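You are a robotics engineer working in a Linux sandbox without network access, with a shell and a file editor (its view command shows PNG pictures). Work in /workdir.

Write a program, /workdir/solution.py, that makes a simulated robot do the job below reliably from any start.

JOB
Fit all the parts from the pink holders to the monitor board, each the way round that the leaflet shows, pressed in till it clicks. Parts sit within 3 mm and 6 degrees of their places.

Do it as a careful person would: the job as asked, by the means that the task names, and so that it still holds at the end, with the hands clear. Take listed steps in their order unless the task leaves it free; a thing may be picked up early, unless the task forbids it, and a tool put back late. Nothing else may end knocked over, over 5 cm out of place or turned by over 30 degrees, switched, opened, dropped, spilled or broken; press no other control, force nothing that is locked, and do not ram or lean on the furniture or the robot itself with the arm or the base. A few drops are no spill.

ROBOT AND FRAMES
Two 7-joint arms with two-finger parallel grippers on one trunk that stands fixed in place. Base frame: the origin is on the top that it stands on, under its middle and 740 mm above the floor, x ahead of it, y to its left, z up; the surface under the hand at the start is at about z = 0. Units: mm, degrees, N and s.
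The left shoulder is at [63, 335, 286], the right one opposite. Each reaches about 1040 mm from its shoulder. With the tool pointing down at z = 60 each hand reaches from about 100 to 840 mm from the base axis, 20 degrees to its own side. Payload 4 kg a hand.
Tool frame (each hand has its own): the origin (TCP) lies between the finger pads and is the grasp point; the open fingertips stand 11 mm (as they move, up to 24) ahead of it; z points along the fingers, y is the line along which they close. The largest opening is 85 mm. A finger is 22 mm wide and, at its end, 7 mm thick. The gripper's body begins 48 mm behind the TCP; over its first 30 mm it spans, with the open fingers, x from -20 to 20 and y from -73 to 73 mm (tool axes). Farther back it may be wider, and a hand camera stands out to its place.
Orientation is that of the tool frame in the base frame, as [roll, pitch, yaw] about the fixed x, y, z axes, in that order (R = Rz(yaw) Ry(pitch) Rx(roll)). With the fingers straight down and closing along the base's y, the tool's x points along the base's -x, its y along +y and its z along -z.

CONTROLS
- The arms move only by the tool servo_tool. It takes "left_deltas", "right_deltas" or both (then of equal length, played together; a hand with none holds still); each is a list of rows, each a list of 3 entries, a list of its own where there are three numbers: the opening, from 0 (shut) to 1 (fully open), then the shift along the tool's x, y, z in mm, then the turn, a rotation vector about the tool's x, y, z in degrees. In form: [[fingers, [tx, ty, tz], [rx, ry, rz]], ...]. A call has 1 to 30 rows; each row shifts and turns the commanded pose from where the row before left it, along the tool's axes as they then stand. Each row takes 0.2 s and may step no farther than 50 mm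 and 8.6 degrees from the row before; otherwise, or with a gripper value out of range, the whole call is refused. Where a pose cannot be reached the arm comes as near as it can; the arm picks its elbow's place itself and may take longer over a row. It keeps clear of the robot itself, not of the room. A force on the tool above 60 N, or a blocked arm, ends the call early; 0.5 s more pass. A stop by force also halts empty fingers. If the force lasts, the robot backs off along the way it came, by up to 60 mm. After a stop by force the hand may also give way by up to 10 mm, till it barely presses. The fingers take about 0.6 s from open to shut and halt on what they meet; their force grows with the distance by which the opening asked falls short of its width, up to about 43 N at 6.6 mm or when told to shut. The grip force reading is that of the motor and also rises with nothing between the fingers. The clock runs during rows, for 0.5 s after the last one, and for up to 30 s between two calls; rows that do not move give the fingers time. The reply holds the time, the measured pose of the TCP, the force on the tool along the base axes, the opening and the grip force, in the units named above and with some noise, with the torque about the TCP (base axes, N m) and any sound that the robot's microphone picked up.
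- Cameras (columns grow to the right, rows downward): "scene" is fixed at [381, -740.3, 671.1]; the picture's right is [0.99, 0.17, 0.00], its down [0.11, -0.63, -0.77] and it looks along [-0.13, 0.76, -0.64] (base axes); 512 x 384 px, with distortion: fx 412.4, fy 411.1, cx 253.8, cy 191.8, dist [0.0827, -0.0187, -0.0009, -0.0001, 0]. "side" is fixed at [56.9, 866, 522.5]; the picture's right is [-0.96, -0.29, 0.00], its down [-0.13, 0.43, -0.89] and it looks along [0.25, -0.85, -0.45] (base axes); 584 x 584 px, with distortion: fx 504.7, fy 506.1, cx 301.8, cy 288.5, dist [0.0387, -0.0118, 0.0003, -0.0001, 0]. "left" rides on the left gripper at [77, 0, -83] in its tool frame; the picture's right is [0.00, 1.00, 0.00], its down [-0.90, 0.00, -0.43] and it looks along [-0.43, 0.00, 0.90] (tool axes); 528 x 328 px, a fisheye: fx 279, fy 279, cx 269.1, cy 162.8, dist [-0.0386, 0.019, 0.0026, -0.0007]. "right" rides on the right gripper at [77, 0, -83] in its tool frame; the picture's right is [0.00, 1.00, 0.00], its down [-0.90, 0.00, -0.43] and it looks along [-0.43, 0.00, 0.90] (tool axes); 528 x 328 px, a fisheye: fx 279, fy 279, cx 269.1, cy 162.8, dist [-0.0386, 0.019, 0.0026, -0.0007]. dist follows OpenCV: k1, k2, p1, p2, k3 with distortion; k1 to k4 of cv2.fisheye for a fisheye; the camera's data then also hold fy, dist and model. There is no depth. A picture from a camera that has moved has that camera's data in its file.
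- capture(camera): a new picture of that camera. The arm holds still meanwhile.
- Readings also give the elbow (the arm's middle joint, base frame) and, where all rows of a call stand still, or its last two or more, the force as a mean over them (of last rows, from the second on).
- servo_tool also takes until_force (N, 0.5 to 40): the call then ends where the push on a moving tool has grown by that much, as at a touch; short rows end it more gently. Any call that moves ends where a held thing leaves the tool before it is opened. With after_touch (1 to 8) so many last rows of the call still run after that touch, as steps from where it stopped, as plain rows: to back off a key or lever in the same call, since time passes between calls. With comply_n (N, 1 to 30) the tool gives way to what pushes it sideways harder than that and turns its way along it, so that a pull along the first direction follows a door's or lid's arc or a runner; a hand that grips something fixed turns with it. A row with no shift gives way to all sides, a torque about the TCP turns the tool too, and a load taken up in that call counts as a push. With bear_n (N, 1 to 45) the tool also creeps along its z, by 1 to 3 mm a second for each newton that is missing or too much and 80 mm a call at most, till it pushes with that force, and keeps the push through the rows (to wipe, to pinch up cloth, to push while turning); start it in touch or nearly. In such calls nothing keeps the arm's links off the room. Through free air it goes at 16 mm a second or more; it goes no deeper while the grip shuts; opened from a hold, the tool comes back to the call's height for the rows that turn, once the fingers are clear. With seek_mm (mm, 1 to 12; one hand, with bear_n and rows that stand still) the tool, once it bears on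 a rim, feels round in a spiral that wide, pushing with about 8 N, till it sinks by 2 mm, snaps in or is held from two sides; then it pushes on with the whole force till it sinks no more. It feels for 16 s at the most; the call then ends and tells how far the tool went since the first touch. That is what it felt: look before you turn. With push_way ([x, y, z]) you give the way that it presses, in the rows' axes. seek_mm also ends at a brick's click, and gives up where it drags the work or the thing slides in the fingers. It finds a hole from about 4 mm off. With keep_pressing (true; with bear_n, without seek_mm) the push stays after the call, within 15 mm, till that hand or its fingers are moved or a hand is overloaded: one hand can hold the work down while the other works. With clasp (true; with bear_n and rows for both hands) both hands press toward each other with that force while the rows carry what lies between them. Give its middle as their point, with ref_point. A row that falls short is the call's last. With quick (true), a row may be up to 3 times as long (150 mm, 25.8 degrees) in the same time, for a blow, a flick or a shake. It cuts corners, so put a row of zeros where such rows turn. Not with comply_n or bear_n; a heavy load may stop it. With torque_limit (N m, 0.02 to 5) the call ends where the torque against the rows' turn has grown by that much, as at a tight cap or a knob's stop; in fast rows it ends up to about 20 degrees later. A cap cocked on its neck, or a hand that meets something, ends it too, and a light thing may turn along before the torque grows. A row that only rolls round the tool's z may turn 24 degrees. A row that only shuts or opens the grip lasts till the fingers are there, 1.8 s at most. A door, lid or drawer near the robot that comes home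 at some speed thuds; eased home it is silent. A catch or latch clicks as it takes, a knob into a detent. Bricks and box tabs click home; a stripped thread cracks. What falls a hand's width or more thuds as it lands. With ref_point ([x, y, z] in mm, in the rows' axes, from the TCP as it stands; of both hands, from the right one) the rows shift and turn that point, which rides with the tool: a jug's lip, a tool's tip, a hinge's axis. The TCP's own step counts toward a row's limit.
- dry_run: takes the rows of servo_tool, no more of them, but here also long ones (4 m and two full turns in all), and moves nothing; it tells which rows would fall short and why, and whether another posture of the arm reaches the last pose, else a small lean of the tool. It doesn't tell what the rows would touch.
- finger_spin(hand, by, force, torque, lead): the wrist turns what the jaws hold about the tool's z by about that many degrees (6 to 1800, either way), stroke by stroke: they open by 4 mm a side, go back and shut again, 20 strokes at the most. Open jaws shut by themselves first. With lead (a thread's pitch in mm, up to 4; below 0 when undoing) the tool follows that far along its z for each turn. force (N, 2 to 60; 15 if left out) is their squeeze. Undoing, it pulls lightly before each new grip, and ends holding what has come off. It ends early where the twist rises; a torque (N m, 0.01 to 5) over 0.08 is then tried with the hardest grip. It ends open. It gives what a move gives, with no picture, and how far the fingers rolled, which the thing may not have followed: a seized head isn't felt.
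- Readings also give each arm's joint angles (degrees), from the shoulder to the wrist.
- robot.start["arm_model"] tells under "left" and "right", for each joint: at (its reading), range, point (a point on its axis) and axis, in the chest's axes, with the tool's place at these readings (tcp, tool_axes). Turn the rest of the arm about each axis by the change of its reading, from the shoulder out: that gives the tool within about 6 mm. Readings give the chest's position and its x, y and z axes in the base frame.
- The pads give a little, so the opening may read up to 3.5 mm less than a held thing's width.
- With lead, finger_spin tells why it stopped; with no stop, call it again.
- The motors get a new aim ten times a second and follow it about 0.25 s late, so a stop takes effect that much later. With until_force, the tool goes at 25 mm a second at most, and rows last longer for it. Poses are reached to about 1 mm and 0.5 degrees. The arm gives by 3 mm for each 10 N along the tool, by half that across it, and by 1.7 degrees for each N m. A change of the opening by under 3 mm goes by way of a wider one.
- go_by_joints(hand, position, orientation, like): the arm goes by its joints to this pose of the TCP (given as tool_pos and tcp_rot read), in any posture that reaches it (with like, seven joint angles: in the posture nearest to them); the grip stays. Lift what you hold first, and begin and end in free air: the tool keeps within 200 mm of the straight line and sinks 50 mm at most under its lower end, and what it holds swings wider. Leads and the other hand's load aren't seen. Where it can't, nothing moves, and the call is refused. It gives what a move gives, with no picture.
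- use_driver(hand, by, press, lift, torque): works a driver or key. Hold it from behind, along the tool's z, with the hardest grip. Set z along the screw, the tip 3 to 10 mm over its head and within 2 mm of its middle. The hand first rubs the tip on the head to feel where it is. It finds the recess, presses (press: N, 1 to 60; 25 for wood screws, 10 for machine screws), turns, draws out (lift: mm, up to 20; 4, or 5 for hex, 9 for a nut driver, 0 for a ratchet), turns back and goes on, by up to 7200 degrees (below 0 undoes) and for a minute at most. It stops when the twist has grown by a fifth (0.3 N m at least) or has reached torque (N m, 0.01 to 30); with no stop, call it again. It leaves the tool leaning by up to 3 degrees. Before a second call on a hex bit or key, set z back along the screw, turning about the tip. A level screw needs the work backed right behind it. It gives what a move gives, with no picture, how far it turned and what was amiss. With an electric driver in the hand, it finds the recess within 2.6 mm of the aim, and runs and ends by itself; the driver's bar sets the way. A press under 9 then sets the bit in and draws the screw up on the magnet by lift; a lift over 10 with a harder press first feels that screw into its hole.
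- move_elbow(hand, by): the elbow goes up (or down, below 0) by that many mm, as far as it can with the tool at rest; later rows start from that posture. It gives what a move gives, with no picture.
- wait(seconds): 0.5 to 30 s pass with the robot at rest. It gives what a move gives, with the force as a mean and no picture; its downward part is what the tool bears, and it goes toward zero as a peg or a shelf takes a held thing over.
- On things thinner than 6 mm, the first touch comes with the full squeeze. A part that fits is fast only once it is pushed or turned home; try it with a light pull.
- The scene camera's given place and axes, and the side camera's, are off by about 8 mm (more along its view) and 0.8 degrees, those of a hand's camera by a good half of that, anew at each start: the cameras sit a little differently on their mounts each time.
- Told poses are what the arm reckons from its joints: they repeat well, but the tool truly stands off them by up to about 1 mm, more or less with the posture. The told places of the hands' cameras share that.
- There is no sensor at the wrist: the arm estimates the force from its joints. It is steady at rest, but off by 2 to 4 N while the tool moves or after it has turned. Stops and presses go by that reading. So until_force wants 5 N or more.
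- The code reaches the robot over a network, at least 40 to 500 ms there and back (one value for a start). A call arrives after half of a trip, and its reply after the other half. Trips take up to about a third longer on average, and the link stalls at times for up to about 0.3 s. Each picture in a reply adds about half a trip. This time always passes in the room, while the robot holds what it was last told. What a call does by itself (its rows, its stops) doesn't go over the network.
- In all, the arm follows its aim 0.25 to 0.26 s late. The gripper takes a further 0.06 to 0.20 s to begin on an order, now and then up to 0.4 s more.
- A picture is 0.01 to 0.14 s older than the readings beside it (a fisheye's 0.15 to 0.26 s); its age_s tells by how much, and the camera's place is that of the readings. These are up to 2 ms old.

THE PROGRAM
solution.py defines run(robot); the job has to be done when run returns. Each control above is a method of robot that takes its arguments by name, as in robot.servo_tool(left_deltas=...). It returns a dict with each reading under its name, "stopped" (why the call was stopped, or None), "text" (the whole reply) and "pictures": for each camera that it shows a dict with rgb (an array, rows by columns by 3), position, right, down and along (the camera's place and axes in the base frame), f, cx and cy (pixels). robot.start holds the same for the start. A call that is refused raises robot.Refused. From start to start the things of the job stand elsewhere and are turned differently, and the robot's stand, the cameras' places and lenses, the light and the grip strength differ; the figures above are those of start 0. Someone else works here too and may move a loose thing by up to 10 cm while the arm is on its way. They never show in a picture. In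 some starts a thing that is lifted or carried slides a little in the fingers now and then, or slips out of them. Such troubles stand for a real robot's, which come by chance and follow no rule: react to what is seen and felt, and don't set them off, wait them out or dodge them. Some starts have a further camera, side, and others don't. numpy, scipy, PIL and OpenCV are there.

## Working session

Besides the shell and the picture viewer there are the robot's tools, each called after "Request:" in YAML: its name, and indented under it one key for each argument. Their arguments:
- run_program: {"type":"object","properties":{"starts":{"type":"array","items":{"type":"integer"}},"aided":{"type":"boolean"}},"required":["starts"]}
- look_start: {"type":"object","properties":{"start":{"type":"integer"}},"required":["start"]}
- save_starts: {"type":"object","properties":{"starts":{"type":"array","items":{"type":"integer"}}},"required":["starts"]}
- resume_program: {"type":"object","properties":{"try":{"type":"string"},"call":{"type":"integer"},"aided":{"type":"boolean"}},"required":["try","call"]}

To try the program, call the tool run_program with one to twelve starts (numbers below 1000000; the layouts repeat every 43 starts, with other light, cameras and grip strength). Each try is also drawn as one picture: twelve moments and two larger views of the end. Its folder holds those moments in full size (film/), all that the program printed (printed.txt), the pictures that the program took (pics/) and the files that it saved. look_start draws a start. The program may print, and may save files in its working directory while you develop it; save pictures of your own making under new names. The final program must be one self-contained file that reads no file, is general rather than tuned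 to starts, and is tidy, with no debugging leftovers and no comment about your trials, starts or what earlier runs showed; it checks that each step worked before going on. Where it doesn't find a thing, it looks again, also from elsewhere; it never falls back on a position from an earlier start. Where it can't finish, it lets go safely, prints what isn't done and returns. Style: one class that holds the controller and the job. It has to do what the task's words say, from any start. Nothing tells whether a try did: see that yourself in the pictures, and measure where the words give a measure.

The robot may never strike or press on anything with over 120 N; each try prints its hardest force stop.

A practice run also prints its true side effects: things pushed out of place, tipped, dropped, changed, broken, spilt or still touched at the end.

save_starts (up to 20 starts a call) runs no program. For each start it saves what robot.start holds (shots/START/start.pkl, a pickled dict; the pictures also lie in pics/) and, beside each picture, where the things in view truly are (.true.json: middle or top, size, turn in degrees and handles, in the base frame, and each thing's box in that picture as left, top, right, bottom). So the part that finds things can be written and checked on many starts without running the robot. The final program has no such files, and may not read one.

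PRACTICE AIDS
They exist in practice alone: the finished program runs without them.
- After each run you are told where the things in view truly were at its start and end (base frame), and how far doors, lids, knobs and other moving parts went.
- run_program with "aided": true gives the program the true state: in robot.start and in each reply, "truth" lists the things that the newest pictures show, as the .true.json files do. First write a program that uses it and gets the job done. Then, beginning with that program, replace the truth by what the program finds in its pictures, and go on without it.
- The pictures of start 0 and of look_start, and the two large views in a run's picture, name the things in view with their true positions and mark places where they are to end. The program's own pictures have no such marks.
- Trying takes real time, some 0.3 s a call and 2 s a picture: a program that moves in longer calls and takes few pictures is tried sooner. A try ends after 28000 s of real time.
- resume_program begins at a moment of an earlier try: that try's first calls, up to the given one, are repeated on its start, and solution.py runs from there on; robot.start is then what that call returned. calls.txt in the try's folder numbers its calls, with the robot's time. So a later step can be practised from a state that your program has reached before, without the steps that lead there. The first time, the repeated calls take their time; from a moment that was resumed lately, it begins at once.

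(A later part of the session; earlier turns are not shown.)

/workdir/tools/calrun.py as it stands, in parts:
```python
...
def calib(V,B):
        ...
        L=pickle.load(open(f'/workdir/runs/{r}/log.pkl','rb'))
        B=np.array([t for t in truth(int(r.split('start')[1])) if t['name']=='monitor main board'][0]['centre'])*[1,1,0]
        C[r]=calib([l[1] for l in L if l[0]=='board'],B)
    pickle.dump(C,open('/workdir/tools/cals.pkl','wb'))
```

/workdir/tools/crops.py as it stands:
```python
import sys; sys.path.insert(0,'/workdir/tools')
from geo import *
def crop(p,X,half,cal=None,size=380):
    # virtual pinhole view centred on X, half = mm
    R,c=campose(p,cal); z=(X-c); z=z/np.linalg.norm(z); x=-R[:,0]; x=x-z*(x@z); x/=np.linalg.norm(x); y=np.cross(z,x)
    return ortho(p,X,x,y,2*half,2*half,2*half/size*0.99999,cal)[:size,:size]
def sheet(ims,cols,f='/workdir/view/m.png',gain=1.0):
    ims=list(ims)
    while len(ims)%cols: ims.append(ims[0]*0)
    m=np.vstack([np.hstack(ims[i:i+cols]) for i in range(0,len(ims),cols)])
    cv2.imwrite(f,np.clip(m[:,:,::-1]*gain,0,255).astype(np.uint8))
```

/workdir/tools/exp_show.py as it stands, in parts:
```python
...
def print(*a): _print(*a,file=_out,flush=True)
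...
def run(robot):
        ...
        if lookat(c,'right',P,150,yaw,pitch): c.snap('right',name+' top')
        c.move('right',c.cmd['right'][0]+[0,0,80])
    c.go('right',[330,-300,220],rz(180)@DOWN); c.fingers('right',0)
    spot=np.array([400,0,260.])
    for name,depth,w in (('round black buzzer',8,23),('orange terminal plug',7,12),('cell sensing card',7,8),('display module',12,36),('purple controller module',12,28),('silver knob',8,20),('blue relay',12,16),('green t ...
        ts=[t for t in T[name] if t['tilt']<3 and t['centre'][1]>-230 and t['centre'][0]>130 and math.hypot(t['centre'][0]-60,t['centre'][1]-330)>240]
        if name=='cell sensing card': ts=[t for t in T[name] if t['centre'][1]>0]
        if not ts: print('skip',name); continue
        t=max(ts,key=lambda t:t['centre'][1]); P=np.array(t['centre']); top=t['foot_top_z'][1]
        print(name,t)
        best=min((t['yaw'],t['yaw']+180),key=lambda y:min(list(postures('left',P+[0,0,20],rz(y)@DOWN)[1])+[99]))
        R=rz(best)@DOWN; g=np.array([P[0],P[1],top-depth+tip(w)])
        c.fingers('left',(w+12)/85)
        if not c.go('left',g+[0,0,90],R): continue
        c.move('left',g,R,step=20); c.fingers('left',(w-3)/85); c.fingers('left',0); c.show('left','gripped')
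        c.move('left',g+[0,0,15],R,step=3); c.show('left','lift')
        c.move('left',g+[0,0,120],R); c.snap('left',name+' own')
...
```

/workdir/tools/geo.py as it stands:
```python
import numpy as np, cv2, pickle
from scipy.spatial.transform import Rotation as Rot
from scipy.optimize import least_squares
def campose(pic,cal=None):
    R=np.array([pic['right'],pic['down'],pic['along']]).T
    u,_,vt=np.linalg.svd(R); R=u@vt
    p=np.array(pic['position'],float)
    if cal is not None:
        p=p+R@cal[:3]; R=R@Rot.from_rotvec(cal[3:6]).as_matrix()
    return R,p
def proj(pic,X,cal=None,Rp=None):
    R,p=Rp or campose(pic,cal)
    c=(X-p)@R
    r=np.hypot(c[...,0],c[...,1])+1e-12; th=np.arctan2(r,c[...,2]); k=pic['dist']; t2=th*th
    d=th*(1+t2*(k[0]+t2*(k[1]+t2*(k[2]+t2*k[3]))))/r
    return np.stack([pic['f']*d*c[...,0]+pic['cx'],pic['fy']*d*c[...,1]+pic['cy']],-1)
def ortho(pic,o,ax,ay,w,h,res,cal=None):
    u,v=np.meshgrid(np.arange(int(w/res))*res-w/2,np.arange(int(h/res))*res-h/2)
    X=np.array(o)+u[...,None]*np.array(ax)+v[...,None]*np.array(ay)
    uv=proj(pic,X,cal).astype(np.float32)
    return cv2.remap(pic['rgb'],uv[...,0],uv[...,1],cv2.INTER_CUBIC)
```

View /workdir/runs/014_start29/film.png

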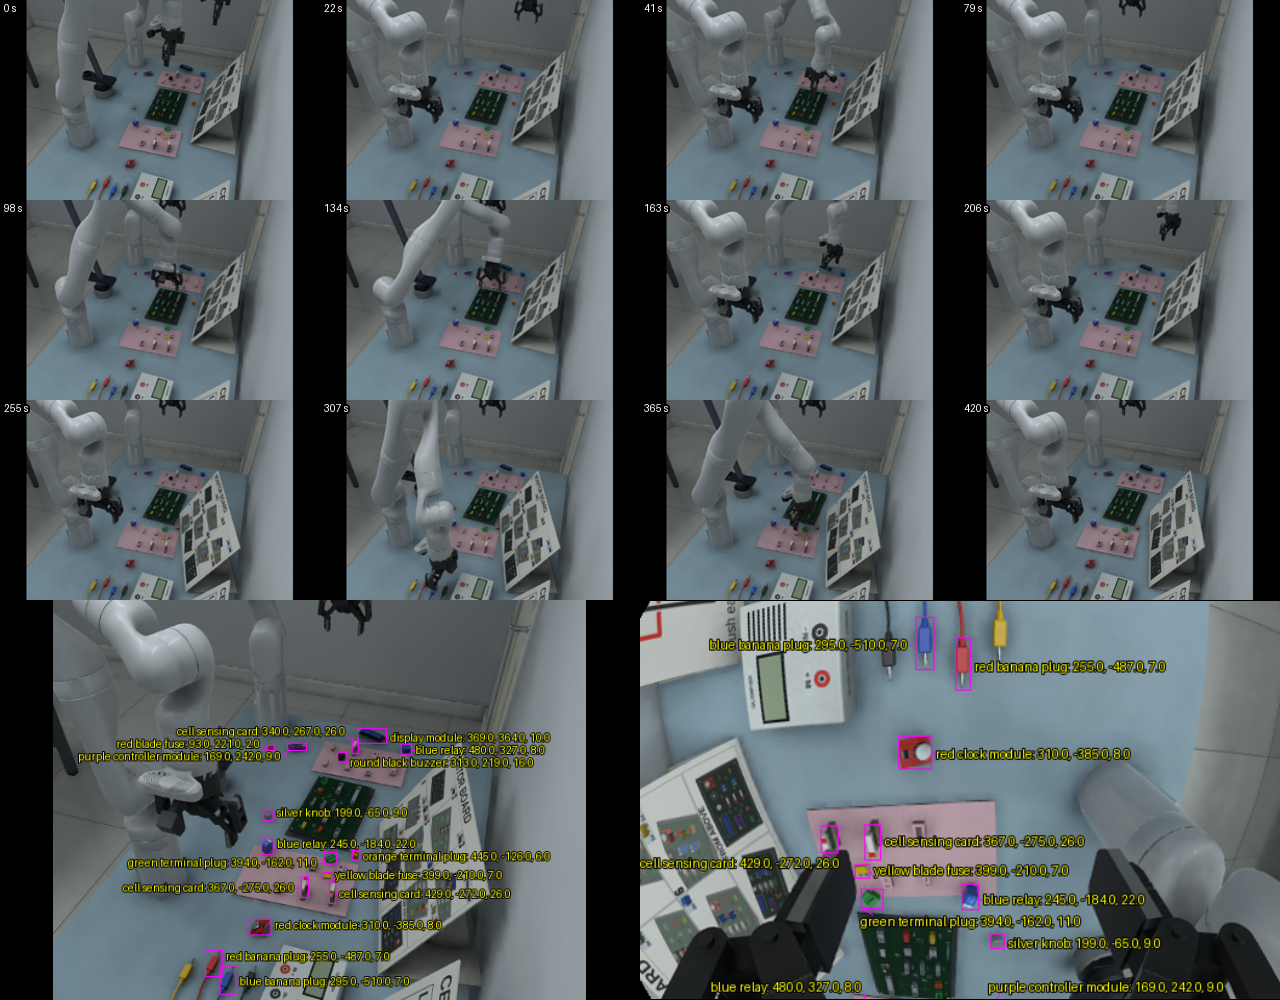

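```bash
cd /workdir; python3 - <<'E'
import sys; sys.path.insert(0,'/workdir/tools')
from crops import *
L=pickle.load(open('runs/014_start22/log.pkl','rb'))
sheet([L[i][1]['rgb'] for i in range(18)],3)
E
```

```text
(no output)
```

View /workdir/view/m.png

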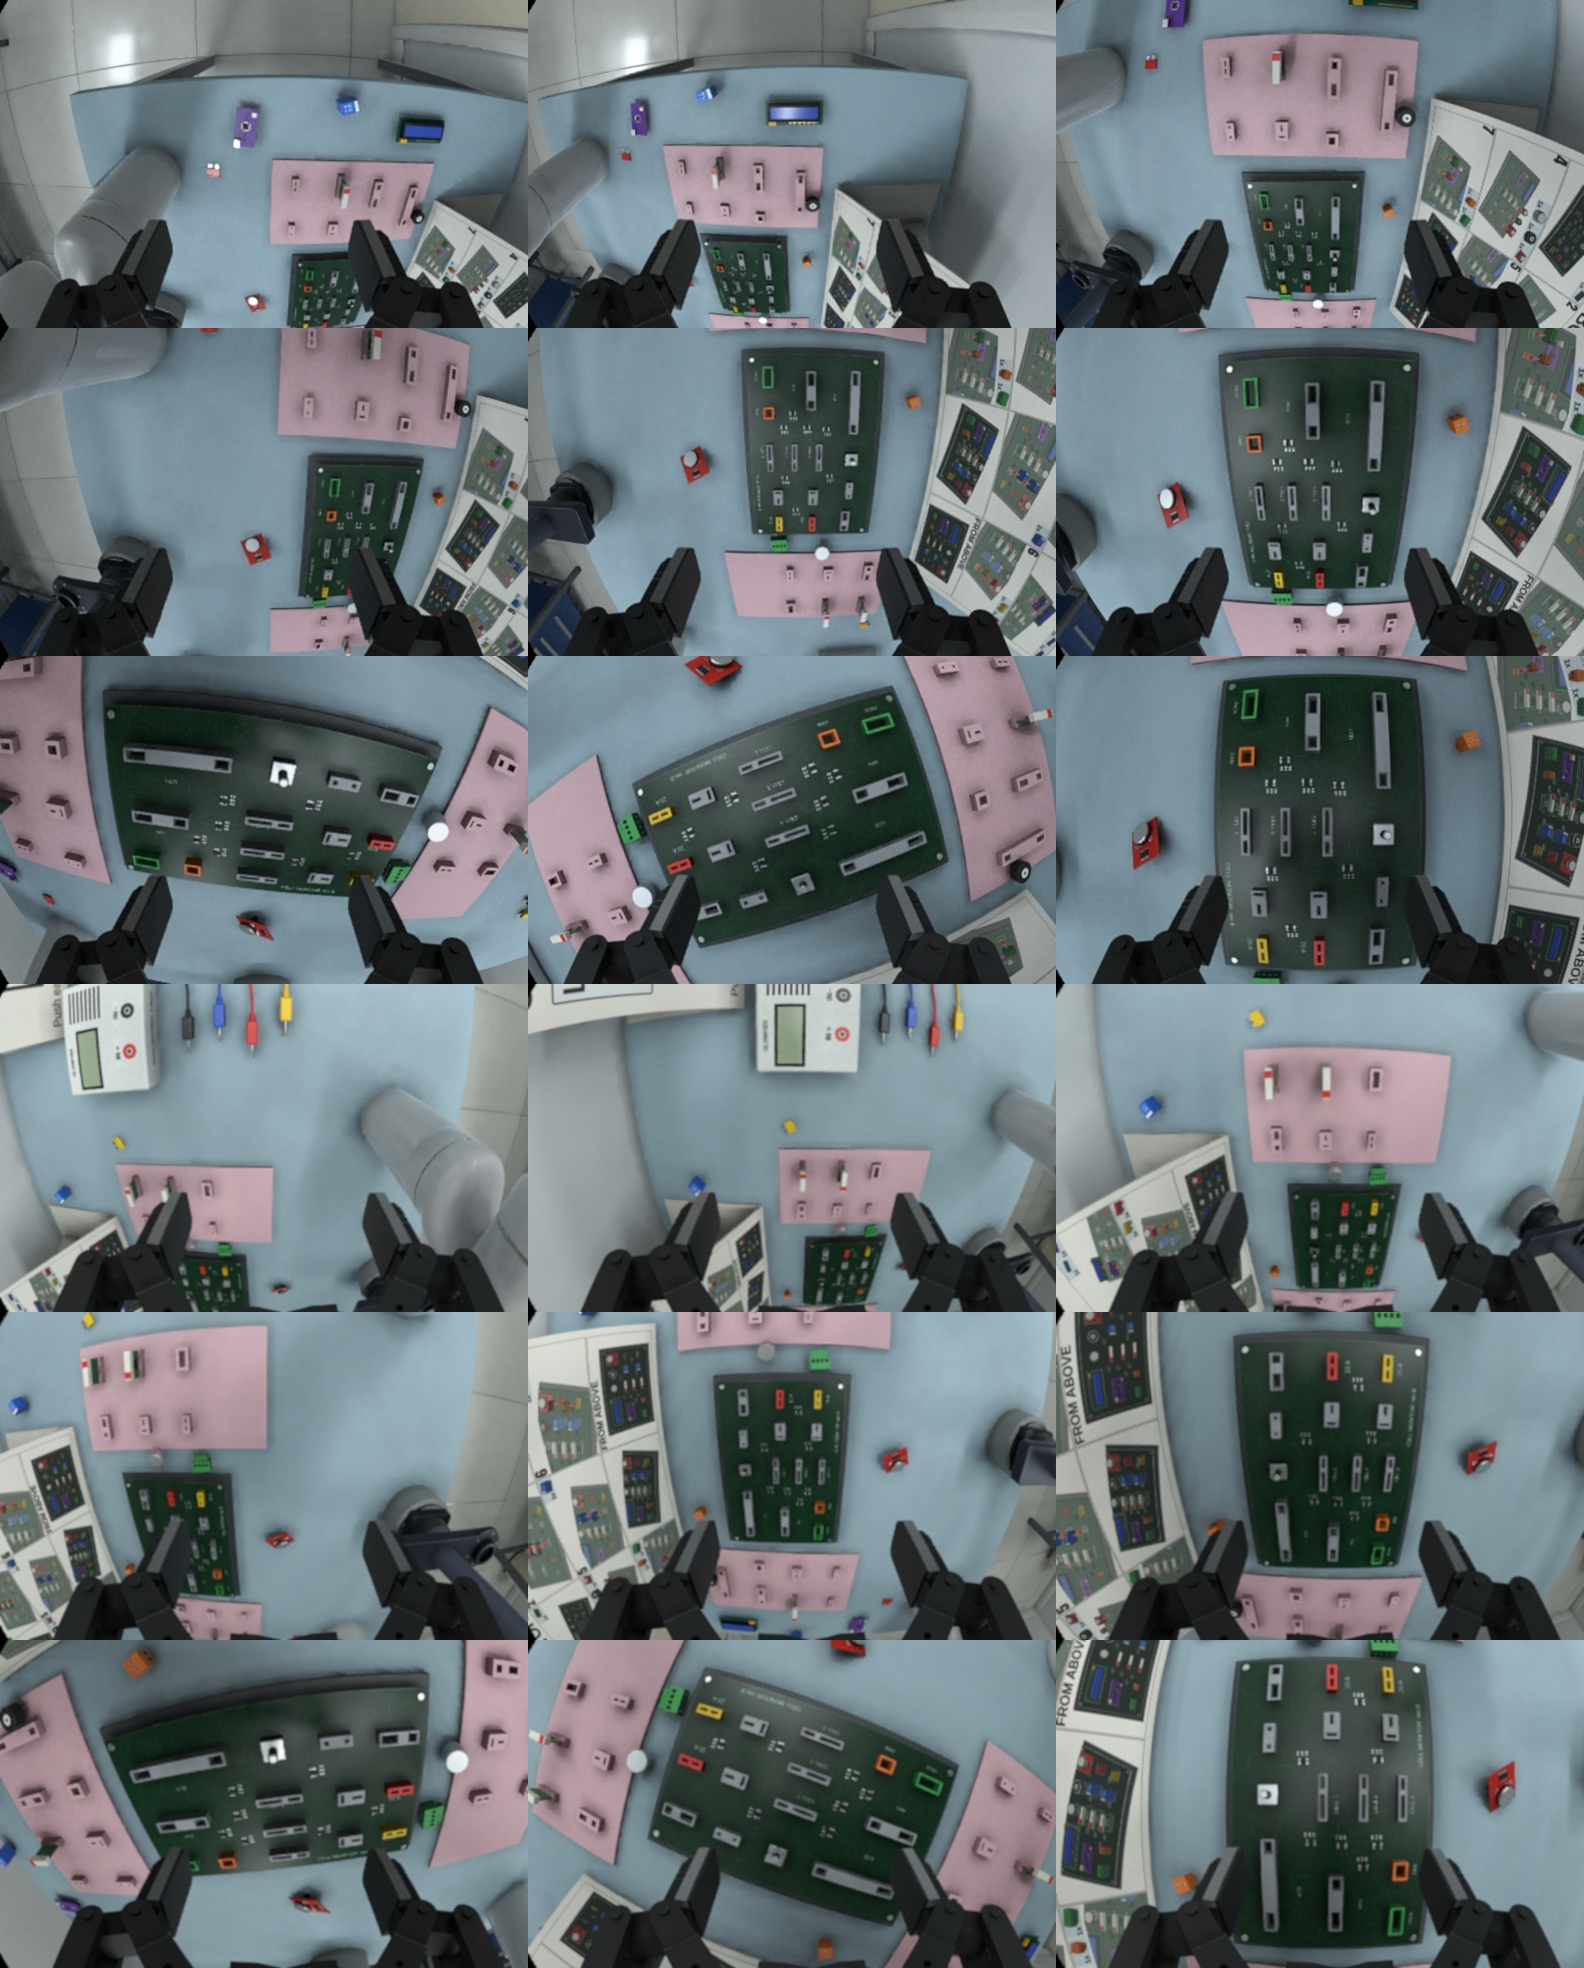

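```bash
mkdir -p /workdir/src; cd /workdir; python3 - <<'E'
import sys; sys.path.insert(0,'/workdir/tools')
from crops import *
from calrun import calib
C=pickle.load(open('tools/cals.pkl','rb'))
for s in (5,22,26,29):
    L=pickle.load(open(f'runs/014_start{s}/log.pkl','rb'))
    B=np.array([t for t in L[-1][2] if 'main board' in t['name']][0]['centre'])*[1,1,0]
    C[s,'left']=calib([l[1] for l in L[5:9]],B); C[s,'right']=calib([l[1] for l in L[14:18]],B)
    print([ (t['name'],t['centre'],t['yaw'],t['size'],t['foot_top_z']) for t in L[-1][2] if 'holder' in t['name'] or 'leaflet' in t['name'] or 'load' in t['name'] or 'card' in t['name']])
    print({t['name'] for t in L[-1][2]})
pickle.dump(C,open('tools/cals.pkl','wb'))
L=pickle.load(open('runs/014_start29/log.pkl','rb'))
ims=[]
for s,i,h in ((5,2,'left'),(5,11,'right')):
    L=pickle.load(open(f'runs/014_start{s}/log.pkl','rb'))
    t=[t for t in L[-1][2] if 'holder' in t['name'] and (t['centre'][1]>0)==(h=='left')][0]
    a=np.radians(t['yaw']); ax=np.array([np.cos(a),np.sin(a),0]); ay=np.array([-ax[1],ax[0],0])
    im=ortho(L[i][1],np.r_[t['centre'][:2],13.8],ax,-ay,180,280,0.25,C[s,h]).copy()
    for k in range(-80,81,20): cv2.line(im,(360+4*k,0),(360+4*k,12),(255,0,0)); cv2.putText(im,str(k),(350+4*k,28),0,.45,(255,0,0))
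    for k in range(-120,121,20): cv2.line(im,(0,560-4*k),(12,560-4*k),(255,0,0)); cv2.putText(im,str(k),(14,565-4*k),0,.45,(255,0,0))
    ims.append(im)
sheet(ims,2)
E
```

```text
1254 0.105 [-3.28 -1.42 -6.93] [ 0.01 -0.36  0.2 ] [[0.01, -1.53, 0.05], [0.44, -0.97, -0.19], [0.01, -1.71, -0.15], [-0.02, -1.13, 0.05]]
1257 0.302 [ 2.3  -1.23 -3.24] [ 0.29 -0.11  0.25] [[0.01, 0.06, 0.03], [-0.6, 0.02, 0.06], [-0.19, -0.52, -0.5], [-0.3, -0.06, -0.01]]
[('cell sensing card', [325.0, 327.0, 26.0], -90.0, [34.0, 8.0, 37.0], [7.0, 44.0]), ('cell sensing card', [457.0, -207.0, 26.0], 90.0, [34.0, 8.0, 37.0], [7.0, 44.0]), ('cell sensing card', [395.0, -207.0, 26.0], -90.0, [34.0, 8.0, 37.0], [7.0, 44.0]), ('monitor board leaflet', [617.0, 55.0, 133.0], -90.0, [420.0, 193.0, 265.0], [0.0, 265.0]), ('pink parts holder', [367.0, -167.0, 8.0], -90.0, [152.0, 256.0, 15.0], [0.0, 15.0]), ('pink parts holder', [355.0, 287.0, 8.0], -90.0, [152.0, 256.0, 15.0], [0.0, 15.0]), ('electronic load', [442.0, -455.0, 23.0], -90.0, [150.0, 128.0, 46.0], [0.0, 46.0])]
{'silver knob', 'red banana plug', 'blue relay', 'orange terminal plug', 'red clock module', 'display module', 'monitor main board', 'round black buzzer', 'yellow blade fuse', 'black banana plug', 'monitor board leaflet', 'wiring chart', 'yellow banana plug', 'purple controller module', 'electronic load', 'blue banana plug', 'cell sensing card', 'pink parts holder', 'red blade fuse', 'green terminal plug'}
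1258 0.198 [ 4.36 -4.99 -3.82] [-0.14  0.25  0.3 ] [[0.03, -0.15, -0.03], [-0.04, -0.51, 0.02], [-0.22, -0.25, 0.0], [0.01, 0.07, 0.1]]
1247 0.307 [-5.31 -0.32 -8.8 ] [ 0.11 -0.02 -0.42] [[0.03, -0.02, 0.02], [-0.63, 1.65, -0.02], [-1.55, -0.54, -0.01], [-0.07, 0.02, 0.01]]
[('cell sensing card', [336.0, 316.0, 26.0], -92.0, [34.0, 8.0, 37.0], [7.0, 44.0]), ('cell sensing card', [445.0, -217.0, 26.0], 90.0, [34.0, 8.0, 37.0], [7.0, 44.0]), ('cell sensing card', [383.0, -217.0, 26.0], -90.0, [34.0, 8.0, 37.0], [7.0, 44.0]), ('pink parts holder', [355.0, -177.0, 8.0], -90.0, [152.0, 256.0, 15.0], [0.0, 15.0]), ('pink parts holder', [365.0, 275.0, 8.0], -92.0, [152.0, 256.0, 15.0], [0.0, 15.0]), ('monitor board leaflet', [611.0, 67.0, 133.0], -90.0, [420.0, 193.0, 265.0], [0.0, 265.0]), ('electronic load', [442.0, -455.0, 23.0], -90.0, [150.0, 128.0, 46.0], [0.0, 46.0]), ('monitor board leaflet', [617.0, 56.0, 133.0], -92.0, [420.0, 193.0, 265.0], [0.0, 265.0])]
{'silver knob', 'red banana plug', 'blue relay', 'orange terminal plug', 'red clock module', 'display module', 'monitor main board', 'round black buzzer', 'yellow blade fuse', 'black banana plug', 'monitor board leaflet', 'wiring chart', 'yellow banana plug', 'purple controller module', 'electronic load', 'blue banana plug', 'cell sensing card', 'pink parts holder', 'red blade fuse', 'green terminal plug'}
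1259 0.107 [ 5.14 -4.42 -1.52] [-0.23  0.48 -0.11] [[-0.14, -0.03, -0.01], [-1.56, -0.7, 0.09], [-0.74, 1.18, 0.03], [0.04, 0.17, -0.16]]
1274 0.102 [-2.11  2.68  6.3 ] [-0.13 -0.52 -0.33] [[0.02, 0.29, -0.0], [-0.03, 0.17, -0.32], [-0.0, 0.22, 0.02], [-0.02, -0.09, 0.17]]
[('cell sensing card', [268.0, 266.0, 26.0], -90.0, [34.0, 8.0, 37.0], [7.0, 44.0]), ('cell sensing card', [395.0, -267.0, 26.0], 90.0, [34.0, 8.0, 37.0], [7.0, 44.0]), ('cell sensing card', [333.0, -267.0, 26.0], -90.0, [34.0, 8.0, 37.0], [7.0, 44.0]), ('monitor board leaflet', [555.0, -79.0, 133.0], -90.0, [420.0, 193.0, 265.0], [0.0, 265.0]), ('pink parts holder', [298.0, 226.0, 8.0], -90.0, [152.0, 256.0, 15.0], [0.0, 15.0]), ('pink parts holder', [305.0, -227.0, 8.0], -90.0, [152.0, 256.0, 15.0], [0.0, 15.0]), ('electronic load', [392.0, -505.0, 23.0], -90.0, [150.0, 128.0, 46.0], [0.0, 46.0]), ('monitor board leaflet', [557.0, -80.0, 133.0], -90.0, [420.0, 193.0, 265.0], [0.0, 265.0])]
{'silver knob', 'red banana plug', 'blue relay', 'orange terminal plug', 'red clock module', 'display module', 'monitor main board', 'round black buzzer', 'yellow blade fuse', 'black banana plug', 'monitor board leaflet', 'wiring chart', 'purple controller module', 'electronic load', 'blue banana plug', 'cell sensing card', 'pink parts holder', 'red blade fuse', 'green terminal plug'}
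1257 0.196 [ 0.33 -1.07  1.87] [-0.24  0.15  0.09] [[0.3, -0.68, -0.05], [-0.01, -0.66, -0.02], [-0.03, -0.53, 0.34], [-0.02, -0.37, 0.2]]
1272 0.105 [-2.88  4.1   6.23] [0.26 0.23 0.04] [[0.09, -0.03, 0.04], [-0.16, 0.5, -0.53], [-0.52, 0.0, -0.07], [-0.1, 0.0, 0.18]]
[('cell sensing card', [340.0, 267.0, 26.0], -89.0, [34.0, 8.0, 37.0], [7.0, 44.0]), ('cell sensing card', [439.0, -264.0, 26.0], 94.0, [34.0, 8.0, 37.0], [7.0, 44.0]), ('cell sensing card', [377.0, -268.0, 26.0], -86.0, [34.0, 8.0, 37.0], [7.0, 44.0]), ('monitor board leaflet', [617.0, 5.0, 133.0], -90.0, [420.0, 193.0, 265.0], [0.0, 265.0]), ('pink parts holder', [371.0, 227.0, 8.0], -89.0, [152.0, 256.0, 15.0], [0.0, 15.0]), ('pink parts holder', [346.0, -230.0, 8.0], -86.0, [152.0, 256.0, 15.0], [0.0, 15.0]), ('electronic load', [442.0, -505.0, 23.0], -90.0, [150.0, 128.0, 46.0], [0.0, 46.0]), ('cell sensing card', [429.0, -272.0, 26.0], 94.0, [34.0, 8.0, 37.0], [7.0, 44.0]), ('cell sensing card', [367.0, -275.0, 26.0], -87.0, [34.0, 8.0, 37.0], [7.0, 44.0]), ('monitor board leaflet', [544.0, -243.0, 150.0], -80.0, [420.0, 193.0, 265.0], [-1.0, 300.0]), ('monitor board leaflet', [542.0, -229.0, 153.0], -77.0, [420.0, 193.0, 265.0], [-1.0, 308.0]), ('pink parts holder', [337.0, -237.0, 8.0], -87.0, [152.0, 256.0, 15.0], [0.0, 15.0]), ('monitor board leaflet', [583.0, -208.0, 133.0], -73.0, [420.0, 193.0, 265.0], [0.0, 265.0]), ('monitor board leaflet', [600.0, -197.0, 133.0], -78.0, [420.0, 193.0, 265.0], [0.0, 265.0]), ('monitor board leaflet', [613.0, -190.0, 133.0], -78.0, [420.0, 193.0, 265.0], [0.0, 265.0])]
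{'silver knob', 'red banana plug', 'blue relay', 'orange terminal plug', 'red clock module', 'display module', 'monitor main board', 'round black buzzer', 'yellow blade fuse', 'black banana plug', 'monitor board leaflet', 'yellow banana plug', 'purple controller module', 'electronic load', 'blue banana plug', 'cell sensing card', 'pink parts holder', 'red blade fuse', 'green terminal plug'}
```

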